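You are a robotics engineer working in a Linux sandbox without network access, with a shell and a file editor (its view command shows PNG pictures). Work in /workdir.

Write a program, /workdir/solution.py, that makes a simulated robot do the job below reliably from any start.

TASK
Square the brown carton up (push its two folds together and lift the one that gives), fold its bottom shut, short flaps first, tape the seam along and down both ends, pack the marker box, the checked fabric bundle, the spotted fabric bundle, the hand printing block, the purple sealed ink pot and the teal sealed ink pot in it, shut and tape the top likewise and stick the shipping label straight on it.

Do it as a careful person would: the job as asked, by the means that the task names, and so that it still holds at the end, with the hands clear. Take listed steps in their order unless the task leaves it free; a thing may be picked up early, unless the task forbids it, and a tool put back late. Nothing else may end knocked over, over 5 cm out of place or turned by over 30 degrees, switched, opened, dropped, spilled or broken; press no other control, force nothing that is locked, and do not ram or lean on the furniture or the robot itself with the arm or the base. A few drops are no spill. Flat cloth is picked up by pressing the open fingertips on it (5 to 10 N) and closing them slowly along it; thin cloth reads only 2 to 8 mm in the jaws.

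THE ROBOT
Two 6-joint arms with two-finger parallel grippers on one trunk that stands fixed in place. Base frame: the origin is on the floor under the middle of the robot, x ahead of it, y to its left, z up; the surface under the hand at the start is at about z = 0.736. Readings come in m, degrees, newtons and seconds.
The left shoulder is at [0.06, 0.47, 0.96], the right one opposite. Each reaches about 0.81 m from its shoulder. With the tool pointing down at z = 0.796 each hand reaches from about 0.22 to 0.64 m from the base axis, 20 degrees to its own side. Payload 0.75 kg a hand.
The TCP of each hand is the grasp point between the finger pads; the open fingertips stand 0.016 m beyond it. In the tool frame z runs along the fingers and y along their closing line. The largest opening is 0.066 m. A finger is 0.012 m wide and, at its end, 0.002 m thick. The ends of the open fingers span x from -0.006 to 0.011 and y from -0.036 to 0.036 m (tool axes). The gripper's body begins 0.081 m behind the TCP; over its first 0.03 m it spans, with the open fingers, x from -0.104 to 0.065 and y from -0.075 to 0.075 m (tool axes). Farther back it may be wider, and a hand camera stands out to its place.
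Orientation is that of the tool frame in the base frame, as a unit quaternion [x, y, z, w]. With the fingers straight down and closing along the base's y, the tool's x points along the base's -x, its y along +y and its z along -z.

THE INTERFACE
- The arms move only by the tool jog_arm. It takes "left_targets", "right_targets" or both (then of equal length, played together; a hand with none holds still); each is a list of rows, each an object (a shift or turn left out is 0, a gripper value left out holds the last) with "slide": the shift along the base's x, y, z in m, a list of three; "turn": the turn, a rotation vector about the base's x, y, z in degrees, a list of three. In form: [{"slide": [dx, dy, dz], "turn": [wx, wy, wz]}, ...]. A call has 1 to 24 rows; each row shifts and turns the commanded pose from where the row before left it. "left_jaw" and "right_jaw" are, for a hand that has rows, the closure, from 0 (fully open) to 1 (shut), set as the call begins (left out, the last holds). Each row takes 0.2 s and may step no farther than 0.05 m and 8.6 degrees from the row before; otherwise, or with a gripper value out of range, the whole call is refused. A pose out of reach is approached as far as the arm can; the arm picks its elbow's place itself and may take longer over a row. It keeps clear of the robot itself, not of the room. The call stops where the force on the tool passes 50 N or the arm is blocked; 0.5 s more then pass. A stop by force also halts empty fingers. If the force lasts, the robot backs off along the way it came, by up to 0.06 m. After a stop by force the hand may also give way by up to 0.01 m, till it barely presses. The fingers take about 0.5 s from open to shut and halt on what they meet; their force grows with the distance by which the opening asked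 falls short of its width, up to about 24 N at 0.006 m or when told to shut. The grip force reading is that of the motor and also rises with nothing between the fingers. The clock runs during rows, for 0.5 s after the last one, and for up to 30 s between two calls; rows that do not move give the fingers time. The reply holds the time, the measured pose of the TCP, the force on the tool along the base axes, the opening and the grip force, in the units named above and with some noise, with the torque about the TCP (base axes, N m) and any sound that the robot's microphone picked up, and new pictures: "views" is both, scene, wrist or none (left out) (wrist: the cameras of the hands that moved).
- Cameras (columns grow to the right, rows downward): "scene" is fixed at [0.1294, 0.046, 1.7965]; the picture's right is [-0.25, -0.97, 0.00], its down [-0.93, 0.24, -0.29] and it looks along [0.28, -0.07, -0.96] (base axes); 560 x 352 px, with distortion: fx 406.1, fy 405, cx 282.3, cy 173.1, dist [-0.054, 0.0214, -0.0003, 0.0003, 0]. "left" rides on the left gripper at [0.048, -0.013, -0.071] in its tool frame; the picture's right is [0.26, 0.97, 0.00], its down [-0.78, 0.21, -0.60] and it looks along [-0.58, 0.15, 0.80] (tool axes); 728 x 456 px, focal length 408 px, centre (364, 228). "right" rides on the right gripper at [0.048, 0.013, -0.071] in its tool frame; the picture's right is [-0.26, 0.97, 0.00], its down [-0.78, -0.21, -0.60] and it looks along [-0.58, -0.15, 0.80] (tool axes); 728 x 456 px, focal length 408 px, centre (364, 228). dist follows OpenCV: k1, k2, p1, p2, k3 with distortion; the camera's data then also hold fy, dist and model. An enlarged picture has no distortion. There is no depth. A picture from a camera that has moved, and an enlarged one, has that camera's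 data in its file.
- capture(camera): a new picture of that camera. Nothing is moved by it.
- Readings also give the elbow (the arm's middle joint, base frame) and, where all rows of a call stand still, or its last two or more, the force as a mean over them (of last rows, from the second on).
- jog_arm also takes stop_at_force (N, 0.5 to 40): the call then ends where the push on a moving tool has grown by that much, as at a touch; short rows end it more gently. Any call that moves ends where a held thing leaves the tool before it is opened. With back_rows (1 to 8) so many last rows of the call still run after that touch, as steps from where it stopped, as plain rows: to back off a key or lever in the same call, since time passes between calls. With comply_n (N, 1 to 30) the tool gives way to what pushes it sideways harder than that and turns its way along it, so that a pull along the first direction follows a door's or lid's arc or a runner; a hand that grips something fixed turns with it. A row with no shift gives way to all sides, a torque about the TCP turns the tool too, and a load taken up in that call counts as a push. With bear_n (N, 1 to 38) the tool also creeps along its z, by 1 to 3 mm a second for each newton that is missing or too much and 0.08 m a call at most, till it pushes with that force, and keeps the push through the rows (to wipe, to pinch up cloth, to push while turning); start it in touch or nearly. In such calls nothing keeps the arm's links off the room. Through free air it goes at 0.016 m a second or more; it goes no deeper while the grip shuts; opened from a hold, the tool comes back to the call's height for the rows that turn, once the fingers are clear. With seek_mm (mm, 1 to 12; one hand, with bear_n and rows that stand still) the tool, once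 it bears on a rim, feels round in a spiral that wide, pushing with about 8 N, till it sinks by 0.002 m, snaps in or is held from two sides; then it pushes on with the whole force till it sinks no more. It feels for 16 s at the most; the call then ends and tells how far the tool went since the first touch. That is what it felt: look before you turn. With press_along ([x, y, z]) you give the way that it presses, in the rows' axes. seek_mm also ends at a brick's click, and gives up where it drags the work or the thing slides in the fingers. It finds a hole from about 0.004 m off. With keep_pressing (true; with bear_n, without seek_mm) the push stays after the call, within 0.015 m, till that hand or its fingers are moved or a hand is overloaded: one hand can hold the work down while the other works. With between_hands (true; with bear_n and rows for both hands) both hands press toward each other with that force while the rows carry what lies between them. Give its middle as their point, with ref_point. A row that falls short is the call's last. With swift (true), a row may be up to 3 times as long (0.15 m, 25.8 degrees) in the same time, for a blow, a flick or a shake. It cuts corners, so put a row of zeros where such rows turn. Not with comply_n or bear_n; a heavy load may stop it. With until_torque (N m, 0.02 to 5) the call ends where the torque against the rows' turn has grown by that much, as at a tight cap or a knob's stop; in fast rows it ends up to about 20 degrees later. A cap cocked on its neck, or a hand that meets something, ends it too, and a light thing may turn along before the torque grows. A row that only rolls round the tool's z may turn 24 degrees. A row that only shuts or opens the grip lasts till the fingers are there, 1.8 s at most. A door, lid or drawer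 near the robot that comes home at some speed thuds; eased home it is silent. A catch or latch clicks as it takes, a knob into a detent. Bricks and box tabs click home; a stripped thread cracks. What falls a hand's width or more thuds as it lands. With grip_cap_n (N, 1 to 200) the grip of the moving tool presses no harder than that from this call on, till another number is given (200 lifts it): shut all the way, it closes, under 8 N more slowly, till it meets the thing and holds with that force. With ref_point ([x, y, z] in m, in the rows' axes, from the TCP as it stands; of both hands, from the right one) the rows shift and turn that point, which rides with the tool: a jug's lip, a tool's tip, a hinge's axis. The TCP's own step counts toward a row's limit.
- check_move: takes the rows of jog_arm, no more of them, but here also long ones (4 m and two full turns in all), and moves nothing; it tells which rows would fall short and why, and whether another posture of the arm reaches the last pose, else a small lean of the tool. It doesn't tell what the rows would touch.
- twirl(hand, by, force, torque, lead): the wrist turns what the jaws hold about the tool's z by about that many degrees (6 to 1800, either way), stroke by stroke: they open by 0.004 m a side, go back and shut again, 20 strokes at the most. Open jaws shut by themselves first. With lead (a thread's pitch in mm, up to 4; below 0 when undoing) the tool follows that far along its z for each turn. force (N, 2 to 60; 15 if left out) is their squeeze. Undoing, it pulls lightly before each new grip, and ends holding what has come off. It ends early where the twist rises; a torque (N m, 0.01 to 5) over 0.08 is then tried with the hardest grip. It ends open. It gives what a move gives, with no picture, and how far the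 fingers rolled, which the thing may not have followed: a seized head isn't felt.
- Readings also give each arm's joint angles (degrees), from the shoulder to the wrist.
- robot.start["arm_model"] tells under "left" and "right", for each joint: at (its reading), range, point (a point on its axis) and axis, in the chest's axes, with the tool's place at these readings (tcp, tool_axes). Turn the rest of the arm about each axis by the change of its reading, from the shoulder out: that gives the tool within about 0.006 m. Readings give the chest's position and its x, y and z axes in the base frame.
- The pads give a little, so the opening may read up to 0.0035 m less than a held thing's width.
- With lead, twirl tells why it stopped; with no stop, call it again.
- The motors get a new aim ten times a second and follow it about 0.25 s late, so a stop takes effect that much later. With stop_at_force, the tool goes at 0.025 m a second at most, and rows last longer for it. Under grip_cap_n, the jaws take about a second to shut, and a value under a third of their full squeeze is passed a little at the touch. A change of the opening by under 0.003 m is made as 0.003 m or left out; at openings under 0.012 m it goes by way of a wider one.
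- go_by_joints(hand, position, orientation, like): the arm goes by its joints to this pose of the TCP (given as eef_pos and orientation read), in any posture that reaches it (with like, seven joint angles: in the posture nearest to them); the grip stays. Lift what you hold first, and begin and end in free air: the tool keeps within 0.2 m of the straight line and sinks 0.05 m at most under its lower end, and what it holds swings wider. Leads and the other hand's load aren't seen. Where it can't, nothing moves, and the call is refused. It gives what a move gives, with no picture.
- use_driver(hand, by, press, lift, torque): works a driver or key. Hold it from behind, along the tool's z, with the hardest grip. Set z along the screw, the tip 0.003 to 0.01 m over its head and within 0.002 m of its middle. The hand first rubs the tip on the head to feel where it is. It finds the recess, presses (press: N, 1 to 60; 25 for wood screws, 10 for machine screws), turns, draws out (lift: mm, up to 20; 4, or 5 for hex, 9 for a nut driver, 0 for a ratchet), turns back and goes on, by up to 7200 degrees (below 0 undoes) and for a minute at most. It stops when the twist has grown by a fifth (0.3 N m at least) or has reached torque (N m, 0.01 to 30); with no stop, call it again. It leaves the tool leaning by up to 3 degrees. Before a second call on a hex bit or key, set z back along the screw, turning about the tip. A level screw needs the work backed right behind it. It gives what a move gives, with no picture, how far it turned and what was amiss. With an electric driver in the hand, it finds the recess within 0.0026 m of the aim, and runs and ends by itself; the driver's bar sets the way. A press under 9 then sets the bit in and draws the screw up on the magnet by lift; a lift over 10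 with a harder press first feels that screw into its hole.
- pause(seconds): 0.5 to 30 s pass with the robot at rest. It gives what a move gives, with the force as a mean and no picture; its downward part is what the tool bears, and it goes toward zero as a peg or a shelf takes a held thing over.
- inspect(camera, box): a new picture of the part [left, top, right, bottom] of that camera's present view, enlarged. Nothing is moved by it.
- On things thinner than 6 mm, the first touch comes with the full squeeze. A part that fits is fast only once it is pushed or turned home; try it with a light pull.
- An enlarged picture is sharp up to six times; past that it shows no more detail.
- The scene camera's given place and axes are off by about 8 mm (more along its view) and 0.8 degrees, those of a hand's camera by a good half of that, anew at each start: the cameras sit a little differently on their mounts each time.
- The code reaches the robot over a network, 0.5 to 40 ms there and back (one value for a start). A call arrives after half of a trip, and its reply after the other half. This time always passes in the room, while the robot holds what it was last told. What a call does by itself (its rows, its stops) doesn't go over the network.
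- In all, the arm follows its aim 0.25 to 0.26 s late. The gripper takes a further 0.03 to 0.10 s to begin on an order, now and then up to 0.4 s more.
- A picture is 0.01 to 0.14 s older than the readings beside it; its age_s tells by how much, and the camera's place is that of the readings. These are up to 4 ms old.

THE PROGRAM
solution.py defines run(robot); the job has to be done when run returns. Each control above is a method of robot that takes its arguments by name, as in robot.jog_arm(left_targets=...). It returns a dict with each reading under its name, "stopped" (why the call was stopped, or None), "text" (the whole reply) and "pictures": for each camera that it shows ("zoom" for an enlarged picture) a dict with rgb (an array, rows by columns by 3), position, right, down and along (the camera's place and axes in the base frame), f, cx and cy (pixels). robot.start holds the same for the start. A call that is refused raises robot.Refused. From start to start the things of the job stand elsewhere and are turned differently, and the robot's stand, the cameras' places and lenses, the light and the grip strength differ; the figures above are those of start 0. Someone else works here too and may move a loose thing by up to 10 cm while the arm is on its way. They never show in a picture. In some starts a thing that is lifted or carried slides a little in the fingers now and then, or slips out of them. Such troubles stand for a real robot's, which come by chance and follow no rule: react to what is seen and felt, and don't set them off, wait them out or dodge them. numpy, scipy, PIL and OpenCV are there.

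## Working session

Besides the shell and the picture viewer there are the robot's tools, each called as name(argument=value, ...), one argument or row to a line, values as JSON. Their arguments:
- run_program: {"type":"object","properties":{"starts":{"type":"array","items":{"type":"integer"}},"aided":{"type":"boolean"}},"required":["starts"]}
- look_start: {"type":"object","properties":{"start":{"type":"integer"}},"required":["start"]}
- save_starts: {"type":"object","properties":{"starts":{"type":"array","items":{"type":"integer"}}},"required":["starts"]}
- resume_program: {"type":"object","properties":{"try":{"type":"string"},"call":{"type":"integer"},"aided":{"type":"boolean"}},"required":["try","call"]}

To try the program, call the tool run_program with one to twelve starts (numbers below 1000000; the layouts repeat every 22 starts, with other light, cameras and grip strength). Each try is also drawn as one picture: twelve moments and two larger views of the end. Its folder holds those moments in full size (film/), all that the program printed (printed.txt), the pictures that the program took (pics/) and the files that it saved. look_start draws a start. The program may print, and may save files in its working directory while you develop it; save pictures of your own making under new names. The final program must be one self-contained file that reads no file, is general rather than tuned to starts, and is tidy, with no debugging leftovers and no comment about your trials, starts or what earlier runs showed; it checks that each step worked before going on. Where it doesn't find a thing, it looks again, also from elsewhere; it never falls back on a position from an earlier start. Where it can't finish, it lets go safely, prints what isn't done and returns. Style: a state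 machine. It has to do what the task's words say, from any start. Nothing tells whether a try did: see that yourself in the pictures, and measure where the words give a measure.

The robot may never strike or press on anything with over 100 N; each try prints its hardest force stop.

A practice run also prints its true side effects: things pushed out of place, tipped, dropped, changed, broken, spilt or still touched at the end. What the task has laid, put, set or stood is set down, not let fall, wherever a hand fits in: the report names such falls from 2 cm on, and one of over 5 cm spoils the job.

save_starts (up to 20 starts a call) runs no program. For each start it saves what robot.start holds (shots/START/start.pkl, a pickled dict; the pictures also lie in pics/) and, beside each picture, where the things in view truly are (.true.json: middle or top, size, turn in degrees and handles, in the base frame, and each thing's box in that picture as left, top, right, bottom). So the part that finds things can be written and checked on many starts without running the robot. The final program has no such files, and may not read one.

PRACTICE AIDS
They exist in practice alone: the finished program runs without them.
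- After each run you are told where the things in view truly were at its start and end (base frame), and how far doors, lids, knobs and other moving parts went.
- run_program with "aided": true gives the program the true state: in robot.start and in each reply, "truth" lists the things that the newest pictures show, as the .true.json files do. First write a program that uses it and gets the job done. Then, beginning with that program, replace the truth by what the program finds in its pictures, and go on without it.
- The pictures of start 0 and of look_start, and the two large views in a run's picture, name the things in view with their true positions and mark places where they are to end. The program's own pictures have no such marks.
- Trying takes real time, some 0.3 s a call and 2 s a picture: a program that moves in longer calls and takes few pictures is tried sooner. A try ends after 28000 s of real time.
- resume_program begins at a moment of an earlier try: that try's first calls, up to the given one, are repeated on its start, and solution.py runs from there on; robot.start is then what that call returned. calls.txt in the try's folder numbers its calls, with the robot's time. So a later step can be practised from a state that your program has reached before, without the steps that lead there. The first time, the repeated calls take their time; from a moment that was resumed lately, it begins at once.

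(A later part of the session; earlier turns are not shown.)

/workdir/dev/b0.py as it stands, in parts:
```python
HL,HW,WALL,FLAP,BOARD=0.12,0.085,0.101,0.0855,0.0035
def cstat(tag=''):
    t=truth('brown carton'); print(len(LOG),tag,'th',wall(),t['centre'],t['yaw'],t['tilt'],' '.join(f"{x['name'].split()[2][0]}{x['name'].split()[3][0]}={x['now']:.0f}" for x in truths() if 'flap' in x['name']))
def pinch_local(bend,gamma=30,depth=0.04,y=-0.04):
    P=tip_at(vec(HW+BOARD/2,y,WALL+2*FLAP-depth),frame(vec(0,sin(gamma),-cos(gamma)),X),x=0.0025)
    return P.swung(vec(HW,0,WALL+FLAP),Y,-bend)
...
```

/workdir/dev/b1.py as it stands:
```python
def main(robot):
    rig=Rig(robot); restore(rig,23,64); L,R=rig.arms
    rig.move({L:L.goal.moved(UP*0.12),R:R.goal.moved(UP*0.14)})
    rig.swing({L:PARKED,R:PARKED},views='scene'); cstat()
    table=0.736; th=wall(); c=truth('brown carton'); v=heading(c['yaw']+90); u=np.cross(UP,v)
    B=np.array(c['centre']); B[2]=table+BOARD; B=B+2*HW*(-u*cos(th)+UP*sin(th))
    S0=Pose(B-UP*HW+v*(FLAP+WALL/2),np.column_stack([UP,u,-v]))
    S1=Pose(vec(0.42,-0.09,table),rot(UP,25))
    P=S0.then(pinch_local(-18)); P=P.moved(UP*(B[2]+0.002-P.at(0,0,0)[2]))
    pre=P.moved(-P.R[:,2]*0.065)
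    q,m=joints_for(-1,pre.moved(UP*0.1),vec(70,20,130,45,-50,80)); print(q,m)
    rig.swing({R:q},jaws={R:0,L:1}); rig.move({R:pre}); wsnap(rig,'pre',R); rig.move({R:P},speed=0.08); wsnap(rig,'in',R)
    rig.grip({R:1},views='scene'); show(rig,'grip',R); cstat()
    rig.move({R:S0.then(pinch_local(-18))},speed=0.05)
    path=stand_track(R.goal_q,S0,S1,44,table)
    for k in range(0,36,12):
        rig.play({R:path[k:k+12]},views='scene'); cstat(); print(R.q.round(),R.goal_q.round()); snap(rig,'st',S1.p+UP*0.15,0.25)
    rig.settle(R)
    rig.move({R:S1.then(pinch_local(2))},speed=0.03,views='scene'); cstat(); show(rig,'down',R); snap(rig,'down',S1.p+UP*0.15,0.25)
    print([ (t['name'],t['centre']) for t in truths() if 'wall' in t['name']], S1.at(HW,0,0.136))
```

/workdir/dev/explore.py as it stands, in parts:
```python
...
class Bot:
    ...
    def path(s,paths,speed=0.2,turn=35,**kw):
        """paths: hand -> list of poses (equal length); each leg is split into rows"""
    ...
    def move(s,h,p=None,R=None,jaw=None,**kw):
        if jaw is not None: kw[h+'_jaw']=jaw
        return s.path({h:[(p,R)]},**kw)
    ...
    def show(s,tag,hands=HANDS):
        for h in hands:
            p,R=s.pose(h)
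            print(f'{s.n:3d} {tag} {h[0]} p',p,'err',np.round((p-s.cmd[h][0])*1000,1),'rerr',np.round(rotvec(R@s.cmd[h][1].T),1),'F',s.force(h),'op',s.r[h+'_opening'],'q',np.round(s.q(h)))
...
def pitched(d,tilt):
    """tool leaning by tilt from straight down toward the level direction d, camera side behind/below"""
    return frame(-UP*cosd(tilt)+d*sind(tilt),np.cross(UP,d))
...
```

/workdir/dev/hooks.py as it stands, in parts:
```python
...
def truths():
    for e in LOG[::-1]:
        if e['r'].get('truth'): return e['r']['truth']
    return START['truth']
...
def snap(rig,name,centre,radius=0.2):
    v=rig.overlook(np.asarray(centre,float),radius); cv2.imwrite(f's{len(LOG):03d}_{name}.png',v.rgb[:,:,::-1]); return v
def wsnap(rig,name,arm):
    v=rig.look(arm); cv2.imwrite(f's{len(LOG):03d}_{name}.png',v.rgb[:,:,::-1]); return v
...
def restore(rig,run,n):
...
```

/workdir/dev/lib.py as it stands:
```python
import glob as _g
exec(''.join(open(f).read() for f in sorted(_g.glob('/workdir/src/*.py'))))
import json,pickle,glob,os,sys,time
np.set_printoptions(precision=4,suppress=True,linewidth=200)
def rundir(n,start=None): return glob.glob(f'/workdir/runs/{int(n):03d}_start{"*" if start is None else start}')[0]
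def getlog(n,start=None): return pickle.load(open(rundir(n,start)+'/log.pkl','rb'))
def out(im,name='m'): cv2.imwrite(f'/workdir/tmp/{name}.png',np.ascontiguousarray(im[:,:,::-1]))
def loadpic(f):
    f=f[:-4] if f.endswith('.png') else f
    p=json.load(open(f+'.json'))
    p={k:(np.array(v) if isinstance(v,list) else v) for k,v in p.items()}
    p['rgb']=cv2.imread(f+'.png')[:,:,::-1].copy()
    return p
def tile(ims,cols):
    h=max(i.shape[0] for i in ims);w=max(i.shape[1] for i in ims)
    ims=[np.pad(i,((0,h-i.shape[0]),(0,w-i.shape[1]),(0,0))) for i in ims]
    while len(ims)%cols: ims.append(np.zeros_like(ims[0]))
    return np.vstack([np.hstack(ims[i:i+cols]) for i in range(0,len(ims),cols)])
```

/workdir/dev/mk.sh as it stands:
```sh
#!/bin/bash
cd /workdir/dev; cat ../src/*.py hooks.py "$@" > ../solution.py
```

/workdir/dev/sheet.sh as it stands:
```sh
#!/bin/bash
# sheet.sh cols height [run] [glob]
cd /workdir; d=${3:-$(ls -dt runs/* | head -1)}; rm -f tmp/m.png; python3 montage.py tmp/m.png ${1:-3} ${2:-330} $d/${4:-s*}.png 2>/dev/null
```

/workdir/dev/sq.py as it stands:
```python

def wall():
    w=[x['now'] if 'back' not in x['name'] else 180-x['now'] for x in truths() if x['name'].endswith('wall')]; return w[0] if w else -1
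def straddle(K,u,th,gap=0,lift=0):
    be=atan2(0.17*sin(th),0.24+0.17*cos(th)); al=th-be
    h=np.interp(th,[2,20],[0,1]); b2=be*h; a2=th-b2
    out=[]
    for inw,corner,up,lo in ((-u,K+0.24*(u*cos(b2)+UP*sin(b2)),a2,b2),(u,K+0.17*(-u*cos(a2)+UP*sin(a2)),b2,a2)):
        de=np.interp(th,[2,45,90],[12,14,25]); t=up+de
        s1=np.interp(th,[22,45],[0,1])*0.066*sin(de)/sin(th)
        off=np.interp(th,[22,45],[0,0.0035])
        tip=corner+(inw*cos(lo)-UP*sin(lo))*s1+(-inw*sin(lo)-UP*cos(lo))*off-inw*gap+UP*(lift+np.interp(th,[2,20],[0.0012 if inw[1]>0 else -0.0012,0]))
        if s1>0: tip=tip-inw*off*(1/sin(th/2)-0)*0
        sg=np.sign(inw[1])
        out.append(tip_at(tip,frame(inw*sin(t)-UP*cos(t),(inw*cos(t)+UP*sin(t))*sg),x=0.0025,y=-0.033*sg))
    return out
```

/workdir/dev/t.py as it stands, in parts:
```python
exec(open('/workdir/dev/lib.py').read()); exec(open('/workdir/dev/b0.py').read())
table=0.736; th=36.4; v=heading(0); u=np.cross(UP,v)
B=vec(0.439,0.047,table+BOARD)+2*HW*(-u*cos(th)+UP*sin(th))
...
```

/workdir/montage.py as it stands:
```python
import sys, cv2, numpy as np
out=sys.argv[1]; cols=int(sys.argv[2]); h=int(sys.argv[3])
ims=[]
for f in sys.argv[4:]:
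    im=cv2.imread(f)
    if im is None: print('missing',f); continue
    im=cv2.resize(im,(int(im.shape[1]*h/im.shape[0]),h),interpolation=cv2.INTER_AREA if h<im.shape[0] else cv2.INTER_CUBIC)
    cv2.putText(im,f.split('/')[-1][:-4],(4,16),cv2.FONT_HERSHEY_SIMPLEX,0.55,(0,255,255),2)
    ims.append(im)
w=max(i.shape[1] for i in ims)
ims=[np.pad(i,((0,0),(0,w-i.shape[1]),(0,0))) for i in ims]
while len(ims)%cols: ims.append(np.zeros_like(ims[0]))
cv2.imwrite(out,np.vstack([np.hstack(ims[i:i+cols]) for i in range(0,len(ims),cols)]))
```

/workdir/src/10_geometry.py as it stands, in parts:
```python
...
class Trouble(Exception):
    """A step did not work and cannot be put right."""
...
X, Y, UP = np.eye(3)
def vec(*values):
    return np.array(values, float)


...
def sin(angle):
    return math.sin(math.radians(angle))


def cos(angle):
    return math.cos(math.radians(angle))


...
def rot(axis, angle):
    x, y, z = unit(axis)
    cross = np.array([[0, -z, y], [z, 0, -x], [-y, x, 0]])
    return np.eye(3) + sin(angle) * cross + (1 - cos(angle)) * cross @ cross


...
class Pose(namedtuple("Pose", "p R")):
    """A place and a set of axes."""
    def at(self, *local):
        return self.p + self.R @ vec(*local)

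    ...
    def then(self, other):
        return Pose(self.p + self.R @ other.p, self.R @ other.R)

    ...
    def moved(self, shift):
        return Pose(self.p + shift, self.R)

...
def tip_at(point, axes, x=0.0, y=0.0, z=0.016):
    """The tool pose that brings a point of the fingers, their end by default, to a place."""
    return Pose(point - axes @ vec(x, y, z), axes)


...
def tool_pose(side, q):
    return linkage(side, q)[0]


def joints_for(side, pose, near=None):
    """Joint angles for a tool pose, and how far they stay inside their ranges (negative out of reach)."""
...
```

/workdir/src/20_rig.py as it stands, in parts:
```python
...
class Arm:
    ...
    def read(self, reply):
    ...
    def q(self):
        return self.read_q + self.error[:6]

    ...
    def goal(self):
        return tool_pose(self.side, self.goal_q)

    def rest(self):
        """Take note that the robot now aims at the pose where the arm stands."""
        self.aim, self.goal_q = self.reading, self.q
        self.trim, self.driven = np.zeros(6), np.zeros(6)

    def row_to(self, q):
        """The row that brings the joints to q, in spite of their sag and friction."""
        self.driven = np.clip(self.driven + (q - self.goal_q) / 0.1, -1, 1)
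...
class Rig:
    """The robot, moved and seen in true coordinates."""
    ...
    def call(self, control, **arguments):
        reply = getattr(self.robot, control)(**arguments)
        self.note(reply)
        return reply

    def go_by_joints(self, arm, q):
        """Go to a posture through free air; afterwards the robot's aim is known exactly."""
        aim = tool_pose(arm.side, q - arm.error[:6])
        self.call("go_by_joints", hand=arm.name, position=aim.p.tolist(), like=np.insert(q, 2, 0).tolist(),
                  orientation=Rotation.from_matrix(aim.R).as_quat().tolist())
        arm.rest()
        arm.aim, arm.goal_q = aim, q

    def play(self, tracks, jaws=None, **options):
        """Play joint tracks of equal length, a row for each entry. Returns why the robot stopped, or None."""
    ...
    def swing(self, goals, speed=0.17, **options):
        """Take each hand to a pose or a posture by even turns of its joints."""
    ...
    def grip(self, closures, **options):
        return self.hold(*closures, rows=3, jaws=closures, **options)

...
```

```bash
cd /workdir/dev; python3 - <<'EOF'
s=open('b1.py').read()
s=s.replace("th=wall();","th=36.4;")
open('b1.py','w').write(s)
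EOF
./mk.sh sq.py b0.py b1.py; cat > t2.py <<'EOF'
exec(open('/workdir/dev/lib.py').read())
L=getlog(29)
for e in L[66:76]:
    print(e['name'],[t['name'] for t in e['r'].get('truth') or []][:20] if e['r'].get('truth') else '', e['r'].get('right_eef_pos'), e['r'].get('right_joint angles'))
EOF
python3 t2.py
```

```text
jog_arm ['brown carton', 'marker box', 'brown carton inside', 'checked fabric bundle', 'spotted fabric bundle', 'hand printing block', 'sealed ink pot', 'sealed ink pot', 'shipping label', 'brown carton left wall', 'brown carton left bottom flap', 'brown carton left top flap', 'brown carton back wall', 'brown carton right wall', 'red tape gun', 'brown carton back bottom flap'] [0.4334, -0.2675, 0.9967] [13.9, 6.3, 0.0, 101.0, 35.7, 66.2, 3.6]
jog_arm ['brown carton', 'marker box', 'brown carton inside', 'checked fabric bundle', 'spotted fabric bundle', 'hand printing block', 'sealed ink pot', 'sealed ink pot', 'shipping label', 'label feeder', 'red tape gun'] [0.2467, -0.517, 1.098] [-15.8, -32.0, 0.0, 112.1, 1.6, 98.4, -14.8]
jog_arm ['brown carton', 'marker box', 'brown carton inside', 'checked fabric bundle', 'spotted fabric bundle', 'hand printing block', 'sealed ink pot', 'sealed ink pot', 'shipping label', 'brown carton right wall', 'brown carton right bottom flap', 'red tape gun', 'brown carton back wall', 'brown carton back bottom flap', 'brown carton right top flap', 'brown carton back top flap'] [0.3993, -0.2685, 0.9094] [29.3, -3.2, 0.0, 135.5, 21.1, 7.6, 46.7]
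jog_arm ['brown carton', 'marker box', 'brown carton inside', 'checked fabric bundle', 'spotted fabric bundle', 'hand printing block', 'sealed ink pot', 'sealed ink pot', 'shipping label', 'brown carton right bottom flap', 'brown carton back bottom flap', 'brown carton right wall', 'brown carton back wall', 'red tape gun', 'brown carton right top flap', 'brown carton back top flap'] [0.2908, -0.2129, 0.8614] [69.2, 22.5, 0.0, 156.5, 40.3, -73.9, 98.9]
jog_arm ['brown carton', 'marker box', 'brown carton inside', 'checked fabric bundle', 'spotted fabric bundle', 'hand printing block', 'sealed ink pot', 'sealed ink pot', 'shipping label', 'brown carton right bottom flap', 'brown carton back bottom flap', 'brown carton right wall', 'brown carton back wall', 'red tape gun', 'brown carton right top flap', 'brown carton back top flap'] [0.2894, -0.2145, 0.8557] [69.4, 24.2, 0.0, 156.5, 40.3, -75.0, 99.7]
capture ['brown carton', 'marker box', 'brown carton inside', 'checked fabric bundle', 'spotted fabric bundle', 'hand printing block', 'sealed ink pot', 'sealed ink pot', 'shipping label', 'brown carton right bottom flap', 'brown carton back bottom flap', 'brown carton right wall', 'brown carton back wall', 'red tape gun', 'brown carton back top flap', 'brown carton front bottom flap'] None None
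jog_arm ['brown carton', 'marker box', 'brown carton inside', 'checked fabric bundle', 'spotted fabric bundle', 'hand printing block', 'sealed ink pot', 'sealed ink pot', 'shipping label', 'brown carton right bottom flap', 'brown carton back bottom flap', 'brown carton right wall', 'brown carton back wall', 'brown carton back top flap', 'red tape gun', 'brown carton front bottom flap'] [0.3428, -0.1851, 0.835] [59.3, 30.1, 0.0, 145.7, 31.3, -70.3, 96.9]
capture ['brown carton', 'marker box', 'brown carton inside', 'checked fabric bundle', 'spotted fabric bundle', 'hand printing block', 'sealed ink pot', 'sealed ink pot', 'shipping label', 'brown carton right bottom flap', 'brown carton back bottom flap', 'brown carton right wall', 'brown carton back wall', 'brown carton back top flap', 'red tape gun', 'brown carton front bottom flap'] None None
jog_arm ['brown carton', 'marker box', 'brown carton inside', 'checked fabric bundle', 'spotted fabric bundle', 'hand printing block', 'sealed ink pot', 'sealed ink pot', 'shipping label', 'brown carton right bottom flap', 'brown carton back bottom flap', 'brown carton right wall', 'brown carton back wall', 'brown carton back top flap', 'red tape gun', 'brown carton front bottom flap'] [0.343, -0.1847, 0.8336] [59.3, 30.3, 0.0, 145.5, 31.2, -70.1, 96.3]
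jog_arm ['brown carton', 'marker box', 'brown carton inside', 'checked fabric bundle', 'spotted fabric bundle', 'hand printing block', 'sealed ink pot', 'sealed ink pot', 'shipping label', 'brown carton right bottom flap', 'brown carton back bottom flap', 'brown carton right wall', 'brown carton back wall', 'brown carton back top flap', 'red tape gun', 'brown carton front bottom flap'] [0.3457, -0.1819, 0.8523] [59.3, 25.8, 0.0, 145.6, 32.5, -66.5, 93.8]
```

resume_program(
  try="023_start0",
  call=64,
  aided=true,
)

```text
start 0: the program ran to its end; ended at 113 s after 22 calls; force stops 0; side effects: kit carton back bottom is still touched; picture: runs/030_start0/film.png
truly, at the start (base frame, m): brown carton middle [0.433, 0.046, 0.738], turned -90.0 degrees; marker box middle [0.609, 0.271, 0.746], turned -94.0 degrees; brown carton inside top [0.388, 0.047, 0.824], turned -90.0 degrees; checked fabric bundle middle [0.354, 0.337, 0.752], turned -85.0 degrees; spotted fabric bundle middle [0.499, 0.336, 0.752], turned -85.0 degrees; hand printing block middle [0.509, 0.236, 0.757], turned -82.0 degrees; sealed ink pot middle [0.329, 0.237, 0.756], turned -70.0 degrees; sealed ink pot middle [0.419, 0.237, 0.756], turned -70.0 degrees; shipping label middle [0.425, -0.494, 0.811], turned -90.0 degrees; brown carton back bottom flap middle [0.338, -0.123, 0.747], turned to 0.0 degrees (shut 90.0, open 0.0); brown carton front bottom flap middle [0.339, 0.047, 0.738], turned to 0.0 degrees (shut 90.0, open 0.0); brown carton left bottom flap middle [0.343, 0.082, 0.744], turned to 0.0 degrees (shut 90.0, open 0.0); brown carton back wall middle [0.432, -0.123, 0.747], turned to 178.0 degrees (shut 90.0, open 0.0); tissue paper pack middle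 [0.555, 0.531, 0.751], turned -88.0 degrees; brown carton left wall middle [0.433, 0.082, 0.744], turned to 2.0 degrees (shut 90.0, open 0.0); brown carton back top flap middle [0.526, -0.124, 0.747], turned to 0.0 degrees (shut 90.0, open 0.0)
truly, at the end (base frame, m): brown carton middle [0.427, -0.019, 0.84], turned -96.0 degrees; marker box middle [0.609, 0.271, 0.746], turned -94.0 degrees; brown carton inside top [0.46, -0.028, 0.931], turned -96.0 degrees; checked fabric bundle middle [0.354, 0.337, 0.752], turned -85.0 degrees; spotted fabric bundle middle [0.499, 0.336, 0.752], turned -85.0 degrees; hand printing block middle [0.509, 0.236, 0.757], turned -82.0 degrees; sealed ink pot middle [0.329, 0.237, 0.756], turned -70.0 degrees; sealed ink pot middle [0.419, 0.237, 0.756], turned -70.0 degrees; shipping label middle [0.425, -0.494, 0.811], turned -90.0 degrees; brown carton back bottom flap middle [0.455, -0.134, 0.996], turned to 1.1 degrees (shut 90.0, open 0.0); brown carton right bottom flap middle [0.399, -0.196, 0.941], turned to -0.3 degrees (shut 90.0, open 0.0); brown carton back wall middle [0.519, -0.136, 0.927], turned to 127.1 degrees (shut 90.0, open 0.0); brown carton right wall middle [0.46, -0.198, 0.875], turned to 52.9 degrees (shut 90.0, open 0.0); brown carton front bottom flap middle [0.364, -0.017, 0.909], turned to 0.0 degrees (shut 90.0, open 0.0); brown carton back top flap middle [0.582, -0.138, 0.857], turned to 0.0 degrees (shut 90.0, open 0.0); brown carton right top flap middle [0.521, -0.199, 0.808], turned to 0.9 degrees (shut 90.0, open 0.0)
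truly, parts that move: brown carton back bottom flap turns from 90 (shut) to 0 (open) degrees: 0 at the start, -9.7 to 1.1 on the way, 1.1 at the end; brown carton front bottom flap turns from 90 (shut) to 0 (open) degrees: 0 at the start, 0 to 0 on the way, 0 at the end; brown carton left bottom flap turns from 90 (shut) to 0 (open) degrees: 0 at the start, 0 to 0.1 on the way, 0.1 at the end; brown carton back wall turns from 90 (shut) to 0 (open) degrees: 178 at the start, 111.4 to 178 on the way, 127.1 at the end; brown carton left wall turns from 90 (shut) to 0 (open) degrees: 2 at the start, 2 to 36.4 on the way, 36.4 at the end; brown carton back top flap turns from 90 (shut) to 0 (open) degrees: 0 at the start, 0 to 0 on the way, 0 at the end; brown carton right wall turns from 90 (shut) to 0 (open) degrees: 36.4 at the start, 36.4 to 68.6 on the way, 52.9 at the end; brown carton left top flap turns from 90 (shut) to 0 (open) degrees: 0.1 at the start, 0.1 to 0.1 on the way, 0.1 at the end
68  th -1 [0.439, 0.047, 0.738] -90.0 0 
[ 74.2454  -3.8476 150.3355  56.1913 -52.2449  70.7955] 27.664528088377836
70 NOTE right hand out of reach, approached as far as the arm can: row 4 (row 4: the arm would meet the robot's body; short by 0.014 m and 0.0 degrees)
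 74 grip r [ 0.335 -0.144  0.854] e [ 0.9 -3.7 11.6] [-1.2 -0.1 -0. ] F [-2. -5.  2.] op 3.4
74  th 33.69999999999999 [0.437, 0.052, 0.741] -89.0 3 bb=-10 rb=-0 bt=0 fb=0 lb=0
76  th 64.0 [0.4, 0.0, 0.829] -92.0 35 bb=-3 rb=-0 fb=0 bt=0 lb=0
[ 46.  -4. 130.  41. -11.  84.] [ 47.  -3. 131.  34. -14.  91.]
78 NOTE right hand out of reach, approached as far as the arm can: row 4 (row 4: the arm can't take that pose from this posture; short by 0.005 m and 2.0 degr
78  th 68.3 [0.386, -0.009, 0.839] -90.0 40 bb=-3 rb=-0 fb=0 bt=0 rt=1
[ 43.  -5. 125.  59.  -0.  65.] [ 33.   6. 102.  32.  35.  91.]
80 NOTE right hand out of reach, approached as far as the arm can: row 1 (row 1: the arm can't take that pose from this posture; short by 0.005 m and 2.0 degr
80  th 68.6 [0.386, -0.009, 0.839] -90.0 40 bb=-3 rb=-0 fb=0 bt=0 rt=1
[ 43.  -5. 125.  61.  -0.  63.] [29. 41. 45. 29. 84. 92.]
85  th 52.900000000000006 [0.427, -0.019, 0.84] -96.0 48 bb=1 rb=-0 fb=0 bt=0 rt=1
 85 down r [ 0.437 -0.187  1.002] e [-81.4 -87.7  21.2] [ 10.7 -40.3 -31.8] F [-8. -5.  2.] op 2.6
[('brown carton back wall', [0.519, -0.136, 0.927]), ('brown carton right wall', [0.46, -0.198, 0.875])] [ 0.497  -0.0541  0.872 ]
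```

```bash
cd /workdir/dev; cat > t2.py <<'EOF'
exec(open('/workdir/dev/lib.py').read())
L=getlog(30)
e=L[69]; print(e['r']['text']); print([k for k in e['r']]); print(L[77]['r']['text'][:400])
EOF
python3 t2.py; ./sheet.sh 3 330
```

```text
clock: 98.7
left_eef_pos: [0.2462, 0.5126, 1.0991]
left_orientation: [0.0, 1.0, -0.017, 0.012]
left_ft_force: [7.3, 0.8, 4.7]
left_ft_torque: [-0.02, -0.26, -0.01]
left_opening: 0.066
left_grip_force: 0.1
left_joint angles: [-15.2, -31.8, 0.0, 111.7, 2.2, 99.2, -14.9]
left_elbow: [-0.0439, 0.4419, 1.2459]
right_eef_pos: [0.2858, -0.1809, 0.8792]
right_orientation: [0.458, 0.644, 0.554, 0.261]
right_ft_force: [-1.6, -3.6, 6.0]
right_ft_torque: [-0.12, 0.22, -0.01]
right_opening: 0.066
right_grip_force: 0.0
right_joint angles: [73.6, 18.7, 0.0, 151.8, 46.3, -68.8, 93.1]
right_elbow: [0.103, -0.3239, 1.2251]
right hand out of reach, approached as far as the arm can: row 4 (row 4: the arm would meet the robot's body; short by 0.014 m and 0.0 degrees)
right joints allow a turn about the tool's z of: [20.0, -170.0]
chest position: [0.0, -0.0001, 0.96]
chest axes: [[1.0, 0.0, 0.0], [0.0, 1.0, 0.0], [0.0, 0.0, 1.0]]
['stopped', 'text', 'clock', 'left_eef_pos', 'left_orientation', 'left_ft_force', 'left_ft_torque', 'left_opening', 'left_grip_force', 'left_joint angles', 'left_elbow', 'right_eef_pos', 'right_orientation', 'right_ft_force', 'right_ft_torque', 'right_opening', 'right_grip_force', 'right_joint angles', 'right_elbow', 'right hand out of reach, approached as far as the arm can', "right joints allow a turn about the tool's z of", 'chest position', 'chest axes', 'truth']
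clock: 107.2
left_eef_pos: [0.2461, 0.5125, 1.0991]
left_orientation: [0.0, 1.0, -0.017, 0.012]
left_ft_force: [6.5, 1.0, 4.0]
left_ft_torque: [0.0, -0.29, 0.03]
left_opening: 0.066
left_grip_force: 0.0
left_joint angles: [-15.2, -31.8, 0.0, 111.7, 2.2, 99.2, -14.9]
left_elbow: [-0.0439, 0.4419, 1.2459]
right_eef_pos: [0.4085, -0.1606, 1.0157]
right_orientation: [0.582, 0.638, 0.501, 0.063]
right_
```

View /workdir/tmp/m.png

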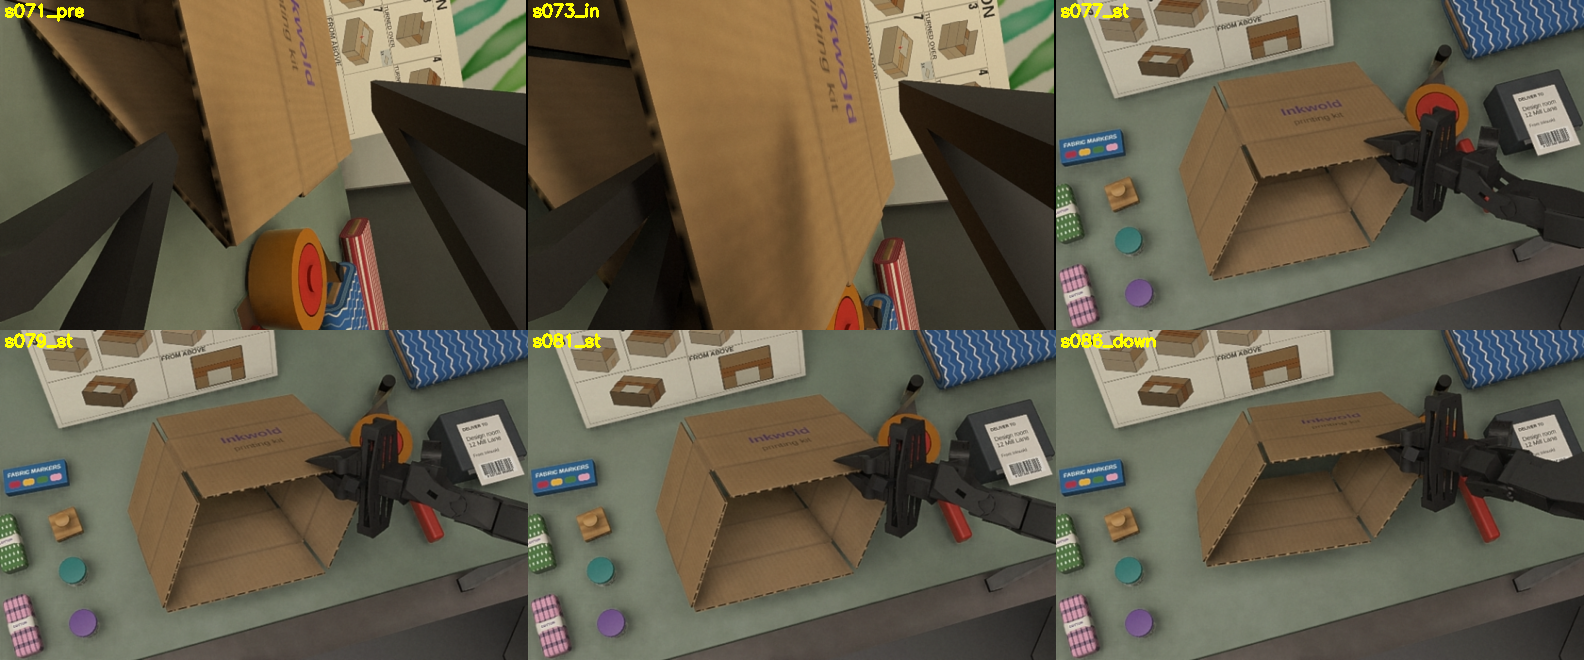

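```bash
cd /workdir; python3 - <<'EOF'
s=open('src/20_rig.py').read()
s=s.replace('''        self.aim, self.goal_q = self.reading, self.q
        self.trim, self.driven = np.zeros(6), np.zeros(6)

    def row_to(self, q):
        """The row that brings the joints to q, in spite of their sag and friction."""''','''        self.aim, self.goal_q = self.reading, self.q
        self.trim, self.driven, self.push = np.zeros(6), np.zeros(6), np.zeros(3)

    def row_to(self, q):
        """The row that brings the joints to q, in spite of their sag and friction and of the push wanted."""''')
s=s.replace('''        aim = tool_pose(arm.side, q - arm.error[:6])
        self.call("go_by_joints", hand=arm.name, position=aim.p.tolist(), like=np.insert(q, 2, 0).tolist(),
                  orientation=Rotation.from_matrix(aim.R).as_quat().tolist())
        arm.rest()
        arm.aim, arm.goal_q = aim, q
''','''        arm.row_to(q)
        if self.call("go_by_joints", hand=arm.name, position=arm.aim.p.tolist(), like=np.insert(q, 2, 0).tolist(),
                     orientation=Rotation.from_matrix(arm.aim.R).as_quat().tolist())["stopped"]:
            arm.rest()
            raise Trouble(f"the {arm.name} hand met something")

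    def cross(self, arm, track, **options):
        """Play a joint track in free air; where the wrist passes through straight, only going by joints works."""
        bend = np.array([q[4] - arm.error[4] for q in track])
        before = np.flatnonzero(bend * np.sign(bend[-1]) < -10)
        if len(before):
            after = np.flatnonzero(bend * np.sign(bend[-1]) > 10)[0]
            self.play({arm: track[:before[-1] + 1]}, **options)
            self.go_by_joints(arm, track[after])
            track = track[after:]
        return self.play({arm: track}, **options)
''')
open('src/20_rig.py','w').write(s)
s=open('dev/b1.py').read()
s=s.replace("rig.swing({R:q},jaws={R:0,L:1})","rig.go_by_joints(R,q); show(rig,'gbj',R); rig.grip({R:0.15,L:1})").replace('pinch_local(-18)); P=','pinch_local(-28)); P=').replace('*0.065','*0.055')
s=s.replace("""    for k in range(0,36,12):
        rig.play({R:path[k:k+12]},views='scene');""","""    for k in (slice(0,22),slice(22,36)):
        rig.cross(R,path[k],views='scene');""")
open('dev/b1.py','w').write(s)
EOF
cd dev; ./mk.sh sq.py b0.py b1.py
```

```text
(no output)
```

resume_program(
  try="023_start0",
  call=64,
  aided=true,
)

```text
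start 0: the program ran to its end; ended at 118 s after 21 calls; force stops 0; side effects: kit carton back bottom is still touched; picture: runs/031_start0/film.png
truly, at the start (base frame, m): brown carton middle [0.433, 0.046, 0.738], turned -90.0 degrees; marker box middle [0.609, 0.271, 0.746], turned -94.0 degrees; brown carton inside top [0.388, 0.047, 0.824], turned -90.0 degrees; checked fabric bundle middle [0.354, 0.337, 0.752], turned -85.0 degrees; spotted fabric bundle middle [0.499, 0.336, 0.752], turned -85.0 degrees; hand printing block middle [0.509, 0.236, 0.757], turned -82.0 degrees; sealed ink pot middle [0.329, 0.237, 0.756], turned -70.0 degrees; sealed ink pot middle [0.419, 0.237, 0.756], turned -70.0 degrees; shipping label middle [0.425, -0.494, 0.811], turned -90.0 degrees; brown carton back bottom flap middle [0.338, -0.123, 0.747], turned to 0.0 degrees (shut 90.0, open 0.0); brown carton front bottom flap middle [0.339, 0.047, 0.738], turned to 0.0 degrees (shut 90.0, open 0.0); brown carton left bottom flap middle [0.343, 0.082, 0.744], turned to 0.0 degrees (shut 90.0, open 0.0); brown carton back wall middle [0.432, -0.123, 0.747], turned to 178.0 degrees (shut 90.0, open 0.0); tissue paper pack middle [0.555, 0.531, 0.751], turned -88.0 degrees; brown carton left wall middle [0.433, 0.082, 0.744], turned to 2.0 degrees (shut 90.0, open 0.0); brown carton back top flap middle [0.526, -0.124, 0.747], turned to 0.0 degrees (shut 90.0, open 0.0)
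truly, at the end (base frame, m): brown carton middle [0.341, 0.001, 0.872], turned -65.0 degrees; marker box middle [0.609, 0.271, 0.746], turned -94.0 degrees; brown carton inside top [0.418, 0.036, 0.92], turned -65.0 degrees; checked fabric bundle middle [0.354, 0.337, 0.752], turned -85.0 degrees; spotted fabric bundle middle [0.499, 0.336, 0.752], turned -85.0 degrees; hand printing block middle [0.509, 0.236, 0.757], turned -82.0 degrees; sealed ink pot middle [0.329, 0.237, 0.756], turned -70.0 degrees; sealed ink pot middle [0.419, 0.237, 0.756], turned -70.0 degrees; shipping label middle [0.425, -0.494, 0.811], turned -90.0 degrees; brown carton back bottom flap middle [0.501, -0.055, 0.971], turned to -0.2 degrees (shut 90.0, open 0.0); brown carton right bottom flap middle [0.468, -0.139, 0.964], turned to -0.6 degrees (shut 90.0, open 0.0); brown carton back wall middle [0.505, -0.053, 0.877], turned to 133.8 degrees (shut 90.0, open 0.0); brown carton right wall middle [0.472, -0.137, 0.875], turned to 46.2 degrees (shut 90.0, open 0.0); brown carton back top flap middle [0.509, -0.051, 0.784], turned to -0.3 degrees (shut 90.0, open 0.0); brown carton right top flap middle [0.475, -0.136, 0.785], turned to -1.3 degrees (shut 90.0, open 0.0); brown carton front bottom flap middle [0.337, -0.001, 0.966], turned to 0.0 degrees (shut 90.0, open 0.0)
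truly, parts that move: brown carton back bottom flap turns from 90 (shut) to 0 (open) degrees: 0 at the start, -11.1 to 0 on the way, -0.2 at the end; brown carton front bottom flap turns from 90 (shut) to 0 (open) degrees: 0 at the start, 0 to 0 on the way, 0 at the end; brown carton left bottom flap turns from 90 (shut) to 0 (open) degrees: 0 at the start, 0 to 0.1 on the way, 0.1 at the end; brown carton back wall turns from 90 (shut) to 0 (open) degrees: 178 at the start, 120.5 to 178 on the way, 133.8 at the end; brown carton left wall turns from 90 (shut) to 0 (open) degrees: 2 at the start, 2 to 36.4 on the way, 36.4 at the end; brown carton back top flap turns from 90 (shut) to 0 (open) degrees: 0 at the start, -0.3 to 0 on the way, -0.3 at the end; brown carton right wall turns from 90 (shut) to 0 (open) degrees: 36.4 at the start, 36.2 to 59.5 on the way, 46.2 at the end; brown carton left top flap turns from 90 (shut) to 0 (open) degrees: 0.1 at the start, 0.1 to 0.1 on the way, 0.1 at the end
68  th -1 [0.439, 0.047, 0.738] -90.0 0 
[ 67.6649  -8.5462 145.6145  62.0514 -35.8435  63.6967] 32.38554727837558
 69 gbj r [ 0.297 -0.169  0.964] e [ 1.3 -1.4 -0.6] [-0.1  0.3 -0.1] F [ 3. -0.  4.] op 66.0
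 75 grip r [ 0.34  -0.142  0.841] e [ 1.9 -1.6 -1. ] [-0.3  0.2 -0.3] F [-3. -4.  6.] op 4.4
75  th 18.19999999999999 [0.437, 0.067, 0.757] -92.0 10 rb=-1 bb=-11 bt=-0 fb=0 lb=0
79  th 58.5 [0.381, -0.015, 0.838] -84.0 48 bb=-4 rb=-1 bt=-0 fb=0 rt=1
[ 35.   3. 108.  32.  27.  91.] [ 35.   3. 108.  32.  27.  91.]
81  th 52.3 [0.356, -0.005, 0.87] -70.0 80 bb=-1 rb=-1 bt=-0 rt=-1 fb=0
[29. 41. 46. 29. 83. 93.] [29. 41. 45. 29. 84. 92.]
84  th 46.19999999999999 [0.341, 0.001, 0.872] -66.0 87 bb=-0 rb=-1 bt=-0 rt=-1 fb=0
 84 down r [ 0.518 -0.101  0.979] e [ 0.3 -0.9 -1.5] [-0.   0.2  0.2] F [-2. -2.  3.] op 2.6
[('brown carton back wall', [0.505, -0.053, 0.877]), ('brown carton right wall', [0.472, -0.137, 0.875])] [ 0.497  -0.0541  0.872 ]
```

```bash
cd /workdir/dev; cat >> b0.py <<'EOF'
def on_flap(S,hinge,inward,phi,r,tilt,direction=None,y=0.0,gap=0.0):
    """tool pose with fingertips on the outer face of a flap at angle phi, r from its hinge"""
    along=UP*cos(phi)+inward*sin(phi); out=UP*sin(phi)-inward*cos(phi)
    A=pitched(inward if direction is None else direction,tilt)
    reach=abs(A[:,0]@out)*0.006
    return S.then(tip_at(hinge+along*r+out*(BOARD+reach+gap),A,x=0.0025,y=y))
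EOF
cat > b2.py <<'EOF'

def main(robot):
    rig=Rig(robot); restore(rig,31,85); L,R=rig.arms
    S=Pose(vec(0.42,-0.09,0.736),rot(UP,25))
    rig.move({R:S.then(pinch_local(-0.5)).moved(-UP*0.002)},speed=0.03,views='scene'); cstat(); show(rig,'down',R)
    print([ (t['name'],t['centre']) for t in truths() if 'wall' in t['name']], S.at(HW,0,0.136))
    h=vec(0.035,HL,WALL+FLAP-BOARD)
    P=on_flap(S,h,-Y,0,0.065,50,gap=0.11)
    rig.swing({L:P},jaws={L:0})
    rig.move({L:on_flap(S,h,-Y,0,0.065,50)},speed=0.06,views='scene'); cstat(); show(rig,'sq'); snap(rig,'sq',S.p+UP*0.2,0.2)
    for a in (30,60,90,105):
        rig.move({L:[on_flap(S,h,-Y,p,0.065,50-p/6) for p in (a-15,a)]},speed=0.05,views='scene'); show(rig,'fold'); snap(rig,'f',S.p+UP*0.2,0.2); cstat(a)
    wsnap(rig,'l',L); wsnap(rig,'r',R)
    rig.grip({R:0.5}); rig.move({R:R.goal.moved(-R.goal.R[:,2]*0.03)},speed=0.05); rig.move({R:R.goal.moved(S.R@vec(-0.02,-0.08,0.02))},speed=0.1); snap(rig,'rel',S.p+UP*0.2,0.2); cstat('rel')
EOF
./mk.sh sq.py b0.py b2.py; tail -3 ../runs/031_start0/calls.txt | cut -c1-100; python3 -c "
exec(open('/workdir/dev/lib.py').read()); L=getlog(31); print(len(L),[e['name'] for e in L[62:68]],[e['name'] for e in L[-4:]])"
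```

```text
83 117.3 s jog_arm
84 118.5 s jog_arm
85 118.5 s inspect
85 ['pause', 'inspect', 'pause', 'capture', 'jog_arm', 'jog_arm'] ['inspect', 'jog_arm', 'jog_arm', 'inspect']
```

resume_program(
  try="031_start0",
  call=85,
  aided=true,
)

```text
start 0: the program crashed; ended at 120 s after 2 calls; force stops 0; side effects: kit carton back bottom is still touched; picture: runs/032_start0/film.png
truly, at the start (base frame, m): brown carton middle [0.433, 0.046, 0.738], turned -90.0 degrees; marker box middle [0.609, 0.271, 0.746], turned -94.0 degrees; brown carton inside top [0.388, 0.047, 0.824], turned -90.0 degrees; checked fabric bundle middle [0.354, 0.337, 0.752], turned -85.0 degrees; spotted fabric bundle middle [0.499, 0.336, 0.752], turned -85.0 degrees; hand printing block middle [0.509, 0.236, 0.757], turned -82.0 degrees; sealed ink pot middle [0.329, 0.237, 0.756], turned -70.0 degrees; sealed ink pot middle [0.419, 0.237, 0.756], turned -70.0 degrees; shipping label middle [0.425, -0.494, 0.811], turned -90.0 degrees; brown carton back bottom flap middle [0.338, -0.123, 0.747], turned to 0.0 degrees (shut 90.0, open 0.0); brown carton front bottom flap middle [0.339, 0.047, 0.738], turned to 0.0 degrees (shut 90.0, open 0.0); brown carton left bottom flap middle [0.343, 0.082, 0.744], turned to 0.0 degrees (shut 90.0, open 0.0); brown carton back wall middle [0.432, -0.123, 0.747], turned to 178.0 degrees (shut 90.0, open 0.0); tissue paper pack middle [0.555, 0.531, 0.751], turned -88.0 degrees; brown carton left wall middle [0.433, 0.082, 0.744], turned to 2.0 degrees (shut 90.0, open 0.0); brown carton back top flap middle [0.526, -0.124, 0.747], turned to 0.0 degrees (shut 90.0, open 0.0)
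truly, at the end (base frame, m): brown carton middle [0.339, 0.0, 0.872], turned -65.0 degrees; marker box middle [0.609, 0.271, 0.746], turned -94.0 degrees; brown carton inside top [0.416, 0.037, 0.92], turned -65.0 degrees; checked fabric bundle middle [0.354, 0.337, 0.752], turned -85.0 degrees; spotted fabric bundle middle [0.499, 0.336, 0.752], turned -85.0 degrees; hand printing block middle [0.509, 0.236, 0.757], turned -82.0 degrees; sealed ink pot middle [0.329, 0.237, 0.756], turned -70.0 degrees; sealed ink pot middle [0.419, 0.237, 0.756], turned -70.0 degrees; shipping label middle [0.425, -0.494, 0.811], turned -90.0 degrees; brown carton back bottom flap middle [0.5, -0.054, 0.971], turned to -0.2 degrees (shut 90.0, open 0.0); brown carton right bottom flap middle [0.469, -0.138, 0.964], turned to -0.6 degrees (shut 90.0, open 0.0); brown carton back wall middle [0.504, -0.052, 0.878], turned to 134.1 degrees (shut 90.0, open 0.0); brown carton right wall middle [0.473, -0.136, 0.875], turned to 45.9 degrees (shut 90.0, open 0.0); brown carton back top flap middle [0.508, -0.051, 0.784], turned to -0.3 degrees (shut 90.0, open 0.0); brown carton right top flap middle [0.476, -0.135, 0.785], turned to -1.3 degrees (shut 90.0, open 0.0); brown carton front bottom flap middle [0.336, -0.002, 0.966], turned to 0.0 degrees (shut 90.0, open 0.0)
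truly, parts that move: brown carton back bottom flap turns from 90 (shut) to 0 (open) degrees: 0 at the start, -11.1 to 0 on the way, -0.2 at the end; brown carton front bottom flap turns from 90 (shut) to 0 (open) degrees: 0 at the start, 0 to 0 on the way, 0 at the end; brown carton left bottom flap turns from 90 (shut) to 0 (open) degrees: 0 at the start, 0 to 0.1 on the way, 0.1 at the end; brown carton back wall turns from 90 (shut) to 0 (open) degrees: 178 at the start, 120.5 to 178 on the way, 134.1 at the end; brown carton left wall turns from 90 (shut) to 0 (open) degrees: 2 at the start, 2 to 36.4 on the way, 36.4 at the end; brown carton back top flap turns from 90 (shut) to 0 (open) degrees: 0 at the start, -0.3 to 0 on the way, -0.3 at the end; brown carton right wall turns from 90 (shut) to 0 (open) degrees: 36.4 at the start, 18.2 to 59.5 on the way, 45.9 at the end; brown carton left top flap turns from 90 (shut) to 0 (open) degrees: 0.1 at the start, 0.1 to 0.1 on the way, 0.1 at the end
Traceback (most recent call last):
  File "solution.py", line 624, in run
    try: main(robot)
         ~~~~^^^^^^^
  File "solution.py", line 676, in main
    rig.move({R:S.then(pinch_local(-0.5)).moved(-UP*0.002)},speed=0.03,views='scene'); cstat(); show(rig,'down',R)
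    ~~~~~~~~^^^^^^^^^^^^^^^^^^^^^^^^^^^^^^^^^^^^^^^^^^^^^^^^^^^^^^^^^^^^^^^^^^^^^^^^^
  File "solution.py", line 362, in move
    raise Trouble(f"the {arm.name} hand cannot reach {np.round(path[leg].p, 2)}")
<run_path>.Trouble: the right hand cannot reach [ 0.52 -0.1   0.98]
```

```bash
cd /workdir; dev/sheet.sh 4 270
```

```text
missing runs/032_start0/s*.png
```

View /workdir/tmp/m.png

```text
The path /workdir/tmp/m.png does not exist. Please provide a valid path.
```

```bash
cd /workdir/dev; python3 - <<'EOF'
s=open('b2.py').read()
s=s.replace("0.42,-0.09","0.415,-0.12").replace("    rig.move({R:S.then(pinch_local(-0.5)).moved(-UP*0.002)},speed=0.03,","    P=S.then(pinch_local(2)); rig.move({R:[R.goal.moved(UP*0.01),P.moved(UP*0.01),P,P.moved(S.R@vec(0.006,0,-0.006))]},speed=0.04,")
open('b2.py','w').write(s)
EOF
./mk.sh sq.py b0.py b2.py
cat > t2.py <<'EOF'
exec(open('/workdir/dev/lib.py').read()); exec(open('/workdir/dev/b0.py').read())
S=Pose(vec(0.415,-0.12,0.736),rot(UP,25)); P=S.then(pinch_local(2))
print(joints_for(-1,P.moved(UP*0.01)),joints_for(-1,P.moved(S.R@vec(0.006,0,-0.006))))
h=vec(0.035,HL,WALL+FLAP-BOARD)
print(joints_for(1,on_flap(S,h,-Y,0,0.065,50,gap=0.11)))
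for p in (0,30,60,90,105): print(joints_for(1,on_flap(S,h,-Y,p,0.065,50-p/6)))
EOF
python3 t2.py
```

```text
(array([26.7928, 43.4303, 41.4336, 29.938 , 91.8231, 93.117 ]), 20.81444437890434) (array([26.7734, 45.2142, 41.2083, 29.9235, 90.482 , 92.3224]), 20.506055779602296)
(array([ 44.2702,  -4.2535, 121.8687,  48.7892,  21.1267, -60.4786]), 56.13127753598725)
(array([ 49.7444,  13.8344,  98.1664,  32.2781,  22.1755, -40.2677]), 56.1655783019054)
(array([ 51.3468,  21.7816,  84.52  ,  18.9612,  30.9092, -26.1704]), 48.218357149838454)
(array([ 52.44  ,  29.916 ,  73.1511,  13.0229,  38.3389, -19.9677]), 40.0840328959944)
(array([ 53.0649,  36.2689,  65.7194,   9.8281,  44.0209, -16.924 ]), 33.731085196093886)
(array([ 53.2385,  38.5302,  63.8296,   8.754 ,  46.0241, -16.0626]), 31.46980509129132)
```

resume_program(
  try="031_start0",
  call=85,
  aided=true,
)

```text
start 0: the program ran to its end; ended at 139 s after 20 calls; force stops 0; side effects: kit carton left bottom is still touched; kit carton back bottom is still touched; picture: runs/033_start0/film.png
truly, at the start (base frame, m): brown carton middle [0.433, 0.046, 0.738], turned -90.0 degrees; marker box middle [0.609, 0.271, 0.746], turned -94.0 degrees; brown carton inside top [0.388, 0.047, 0.824], turned -90.0 degrees; checked fabric bundle middle [0.354, 0.337, 0.752], turned -85.0 degrees; spotted fabric bundle middle [0.499, 0.336, 0.752], turned -85.0 degrees; hand printing block middle [0.509, 0.236, 0.757], turned -82.0 degrees; sealed ink pot middle [0.329, 0.237, 0.756], turned -70.0 degrees; sealed ink pot middle [0.419, 0.237, 0.756], turned -70.0 degrees; shipping label middle [0.425, -0.494, 0.811], turned -90.0 degrees; brown carton back bottom flap middle [0.338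, -0.123, 0.747], turned to 0.0 degrees (shut 90.0, open 0.0); brown carton front bottom flap middle [0.339, 0.047, 0.738], turned to 0.0 degrees (shut 90.0, open 0.0); brown carton left bottom flap middle [0.343, 0.082, 0.744], turned to 0.0 degrees (shut 90.0, open 0.0); brown carton back wall middle [0.432, -0.123, 0.747], turned to 178.0 degrees (shut 90.0, open 0.0); tissue paper pack middle [0.555, 0.531, 0.751], turned -88.0 degrees; brown carton left wall middle [0.433, 0.082, 0.744], turned to 2.0 degrees (shut 90.0, open 0.0); brown carton back top flap middle [0.526, -0.124, 0.747], turned to 0.0 degrees (shut 90.0, open 0.0)
truly, at the end (base frame, m): brown carton middle [0.35, -0.166, 0.872], turned -68.0 degrees; marker box middle [0.609, 0.271, 0.746], turned -94.0 degrees; brown carton inside top [0.43, -0.134, 0.917], turned -68.0 degrees; checked fabric bundle middle [0.354, 0.337, 0.752], turned -85.0 degrees; spotted fabric bundle middle [0.499, 0.336, 0.752], turned -85.0 degrees; hand printing block middle [0.509, 0.236, 0.757], turned -82.0 degrees; sealed ink pot middle [0.329, 0.237, 0.756], turned -70.0 degrees; sealed ink pot middle [0.419, 0.237, 0.756], turned -70.0 degrees; shipping label middle [0.425, -0.494, 0.811], turned -90.0 degrees; brown carton left bottom flap middle [0.399, -0.061, 0.938], turned to 64.4 degrees (shut 90.0, open 0.0); brown carton right bottom flap middle [0.477, -0.251, 0.962], turned to -0.6 degrees (shut 90.0, open 0.0); brown carton back bottom flap middle [0.513, -0.109, 0.966], turned to 0.9 degrees (shut 90.0, open 0.0); brown carton left wall middle [0.386, -0.024, 0.872], turned to 87.2 degrees (shut 90.0, open 0.0); brown carton back wall middle [0.514, -0.109, 0.872], turned to 92.8 degrees (shut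 90.0, open 0.0); brown carton front bottom flap middle [0.349, -0.166, 0.966], turned to -0.9 degrees (shut 90.0, open 0.0); brown carton right wall middle [0.477, -0.251, 0.872], turned to 87.2 degrees (shut 90.0, open 0.0)
truly, parts that move: brown carton back bottom flap turns from 90 (shut) to 0 (open) degrees: 0 at the start, -0.8 to 2 on the way, 0.9 at the end; brown carton front bottom flap turns from 90 (shut) to 0 (open) degrees: 0 at the start, -0.9 to 0 on the way, -0.9 at the end; brown carton left bottom flap turns from 90 (shut) to 0 (open) degrees: 0 at the start, 0 to 64.4 on the way, 64.4 at the end; brown carton back wall turns from 90 (shut) to 0 (open) degrees: 178 at the start, 90.5 to 178 on the way, 92.8 at the end; brown carton left wall turns from 90 (shut) to 0 (open) degrees: 2 at the start, 2 to 89.5 on the way, 87.2 at the end; brown carton back top flap turns from 90 (shut) to 0 (open) degrees: 0 at the start, -0.3 to 0 on the way, -0.3 at the end; brown carton right bottom flap turns from 90 (shut) to 0 (open) degrees: -0.6 at the start, -0.6 to -0.6 on the way, -0.6 at the end; brown carton right wall turns from 90 (shut) to 0 (open) degrees: 46.2 at the start, 45.9 to 89.5 on the way, 87.2 at the end
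88  th 52.599999999999994 [0.331, -0.048, 0.872] -64.0 89 bb=2 rb=-1 bt=-0 fb=0 rt=-1
 88 down r [ 0.516 -0.125  0.975] e [-2.   2.   0.3] [ 0.1 -0.3  1.3] F [-18.  -8.  -2.] op 2.6
[('brown carton back wall', [0.501, -0.079, 0.873]), ('brown carton right wall', [0.469, -0.173, 0.873])] [ 0.492  -0.0841  0.872 ]
90  th 85.3 [0.339, -0.148, 0.872] -63.0 90 bb=2 lb=5 rb=-1 fb=-0
 90 sq l [0.39  0.02  0.997] e [ 1.9 -0.1  0.8] [ 0.2 -0.3  0. ] F [-8. 10. -2.] op 65.5
 90 sq r [ 0.516 -0.126  0.974] e [-2.3  1.4 -0.7] [-0.  -0.2  1.5] F [-16. -10.  -3.] op 2.6
 92 fold l [ 0.406 -0.012  0.993] e [2.  1.4 2.1] [-0.3 -0.3  0.1] F [-11.  15.  -1.] op 65.5
 92 fold r [ 0.522 -0.133  0.974] e [ 3.4 -5.9 -1. ] [-0.1 -0.3  0.6] F [-13.  -9.  -1.] op 2.6
93 30 th 89.5 [0.349, -0.163, 0.872] -64.0 90 lb=24 bb=2 rb=-1 fb=-0
 94 fold l [ 0.417 -0.037  0.978] e [1.4 0.5 9. ] [-0.6 -0.6  0.3] F [-11.  16.   3.] op 63.9
 94 fold r [ 0.524 -0.136  0.974] e [ 5.6 -8.8 -0.9] [-0.3 -0.1 -0.3] F [-11. -10.   0.] op 2.7
95 60 th 89.3 [0.349, -0.164, 0.872] -64.0 90 lb=48 bb=-0 rb=-1 fb=-0
 96 fold l [ 0.426 -0.05   0.969] e [ 5.4 -0.8 28.1] [-2.1 -1.7  0.2] F [-17.  23.  14.] op 64.9
 96 fold r [ 0.53  -0.145  0.974] e [ 11.8 -18.1  -0.9] [-0.5 -0.  -1.6] F [-8. -9.  0.] op 2.7
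97 90 th 87.9 [0.353, -0.165, 0.872] -66.0 90 lb=60 bb=-1 rb=-1 fb=-0
 98 fold l [ 0.428 -0.051  0.968] e [ 7.  -1.6 43.3] [-3.7 -2.8  0.4] F [-18.  24.  21.] op 65.1
 98 fold r [ 0.531 -0.146  0.974] e [ 12.9 -19.2  -1. ] [-0.6 -0.  -1.8] F [ -8. -10.  -1.] op 2.7
99 105 th 87.8 [0.353, -0.165, 0.872] -66.0 90 lb=62 bb=-0 rb=-1 fb=-0
105 rel th 87.2 [0.35, -0.166, 0.872] -68.0 90 lb=64 rb=-1 bb=1 fb=-1
```

```bash
cd /workdir; dev/sheet.sh 4 270
```

```text
(no output)
```

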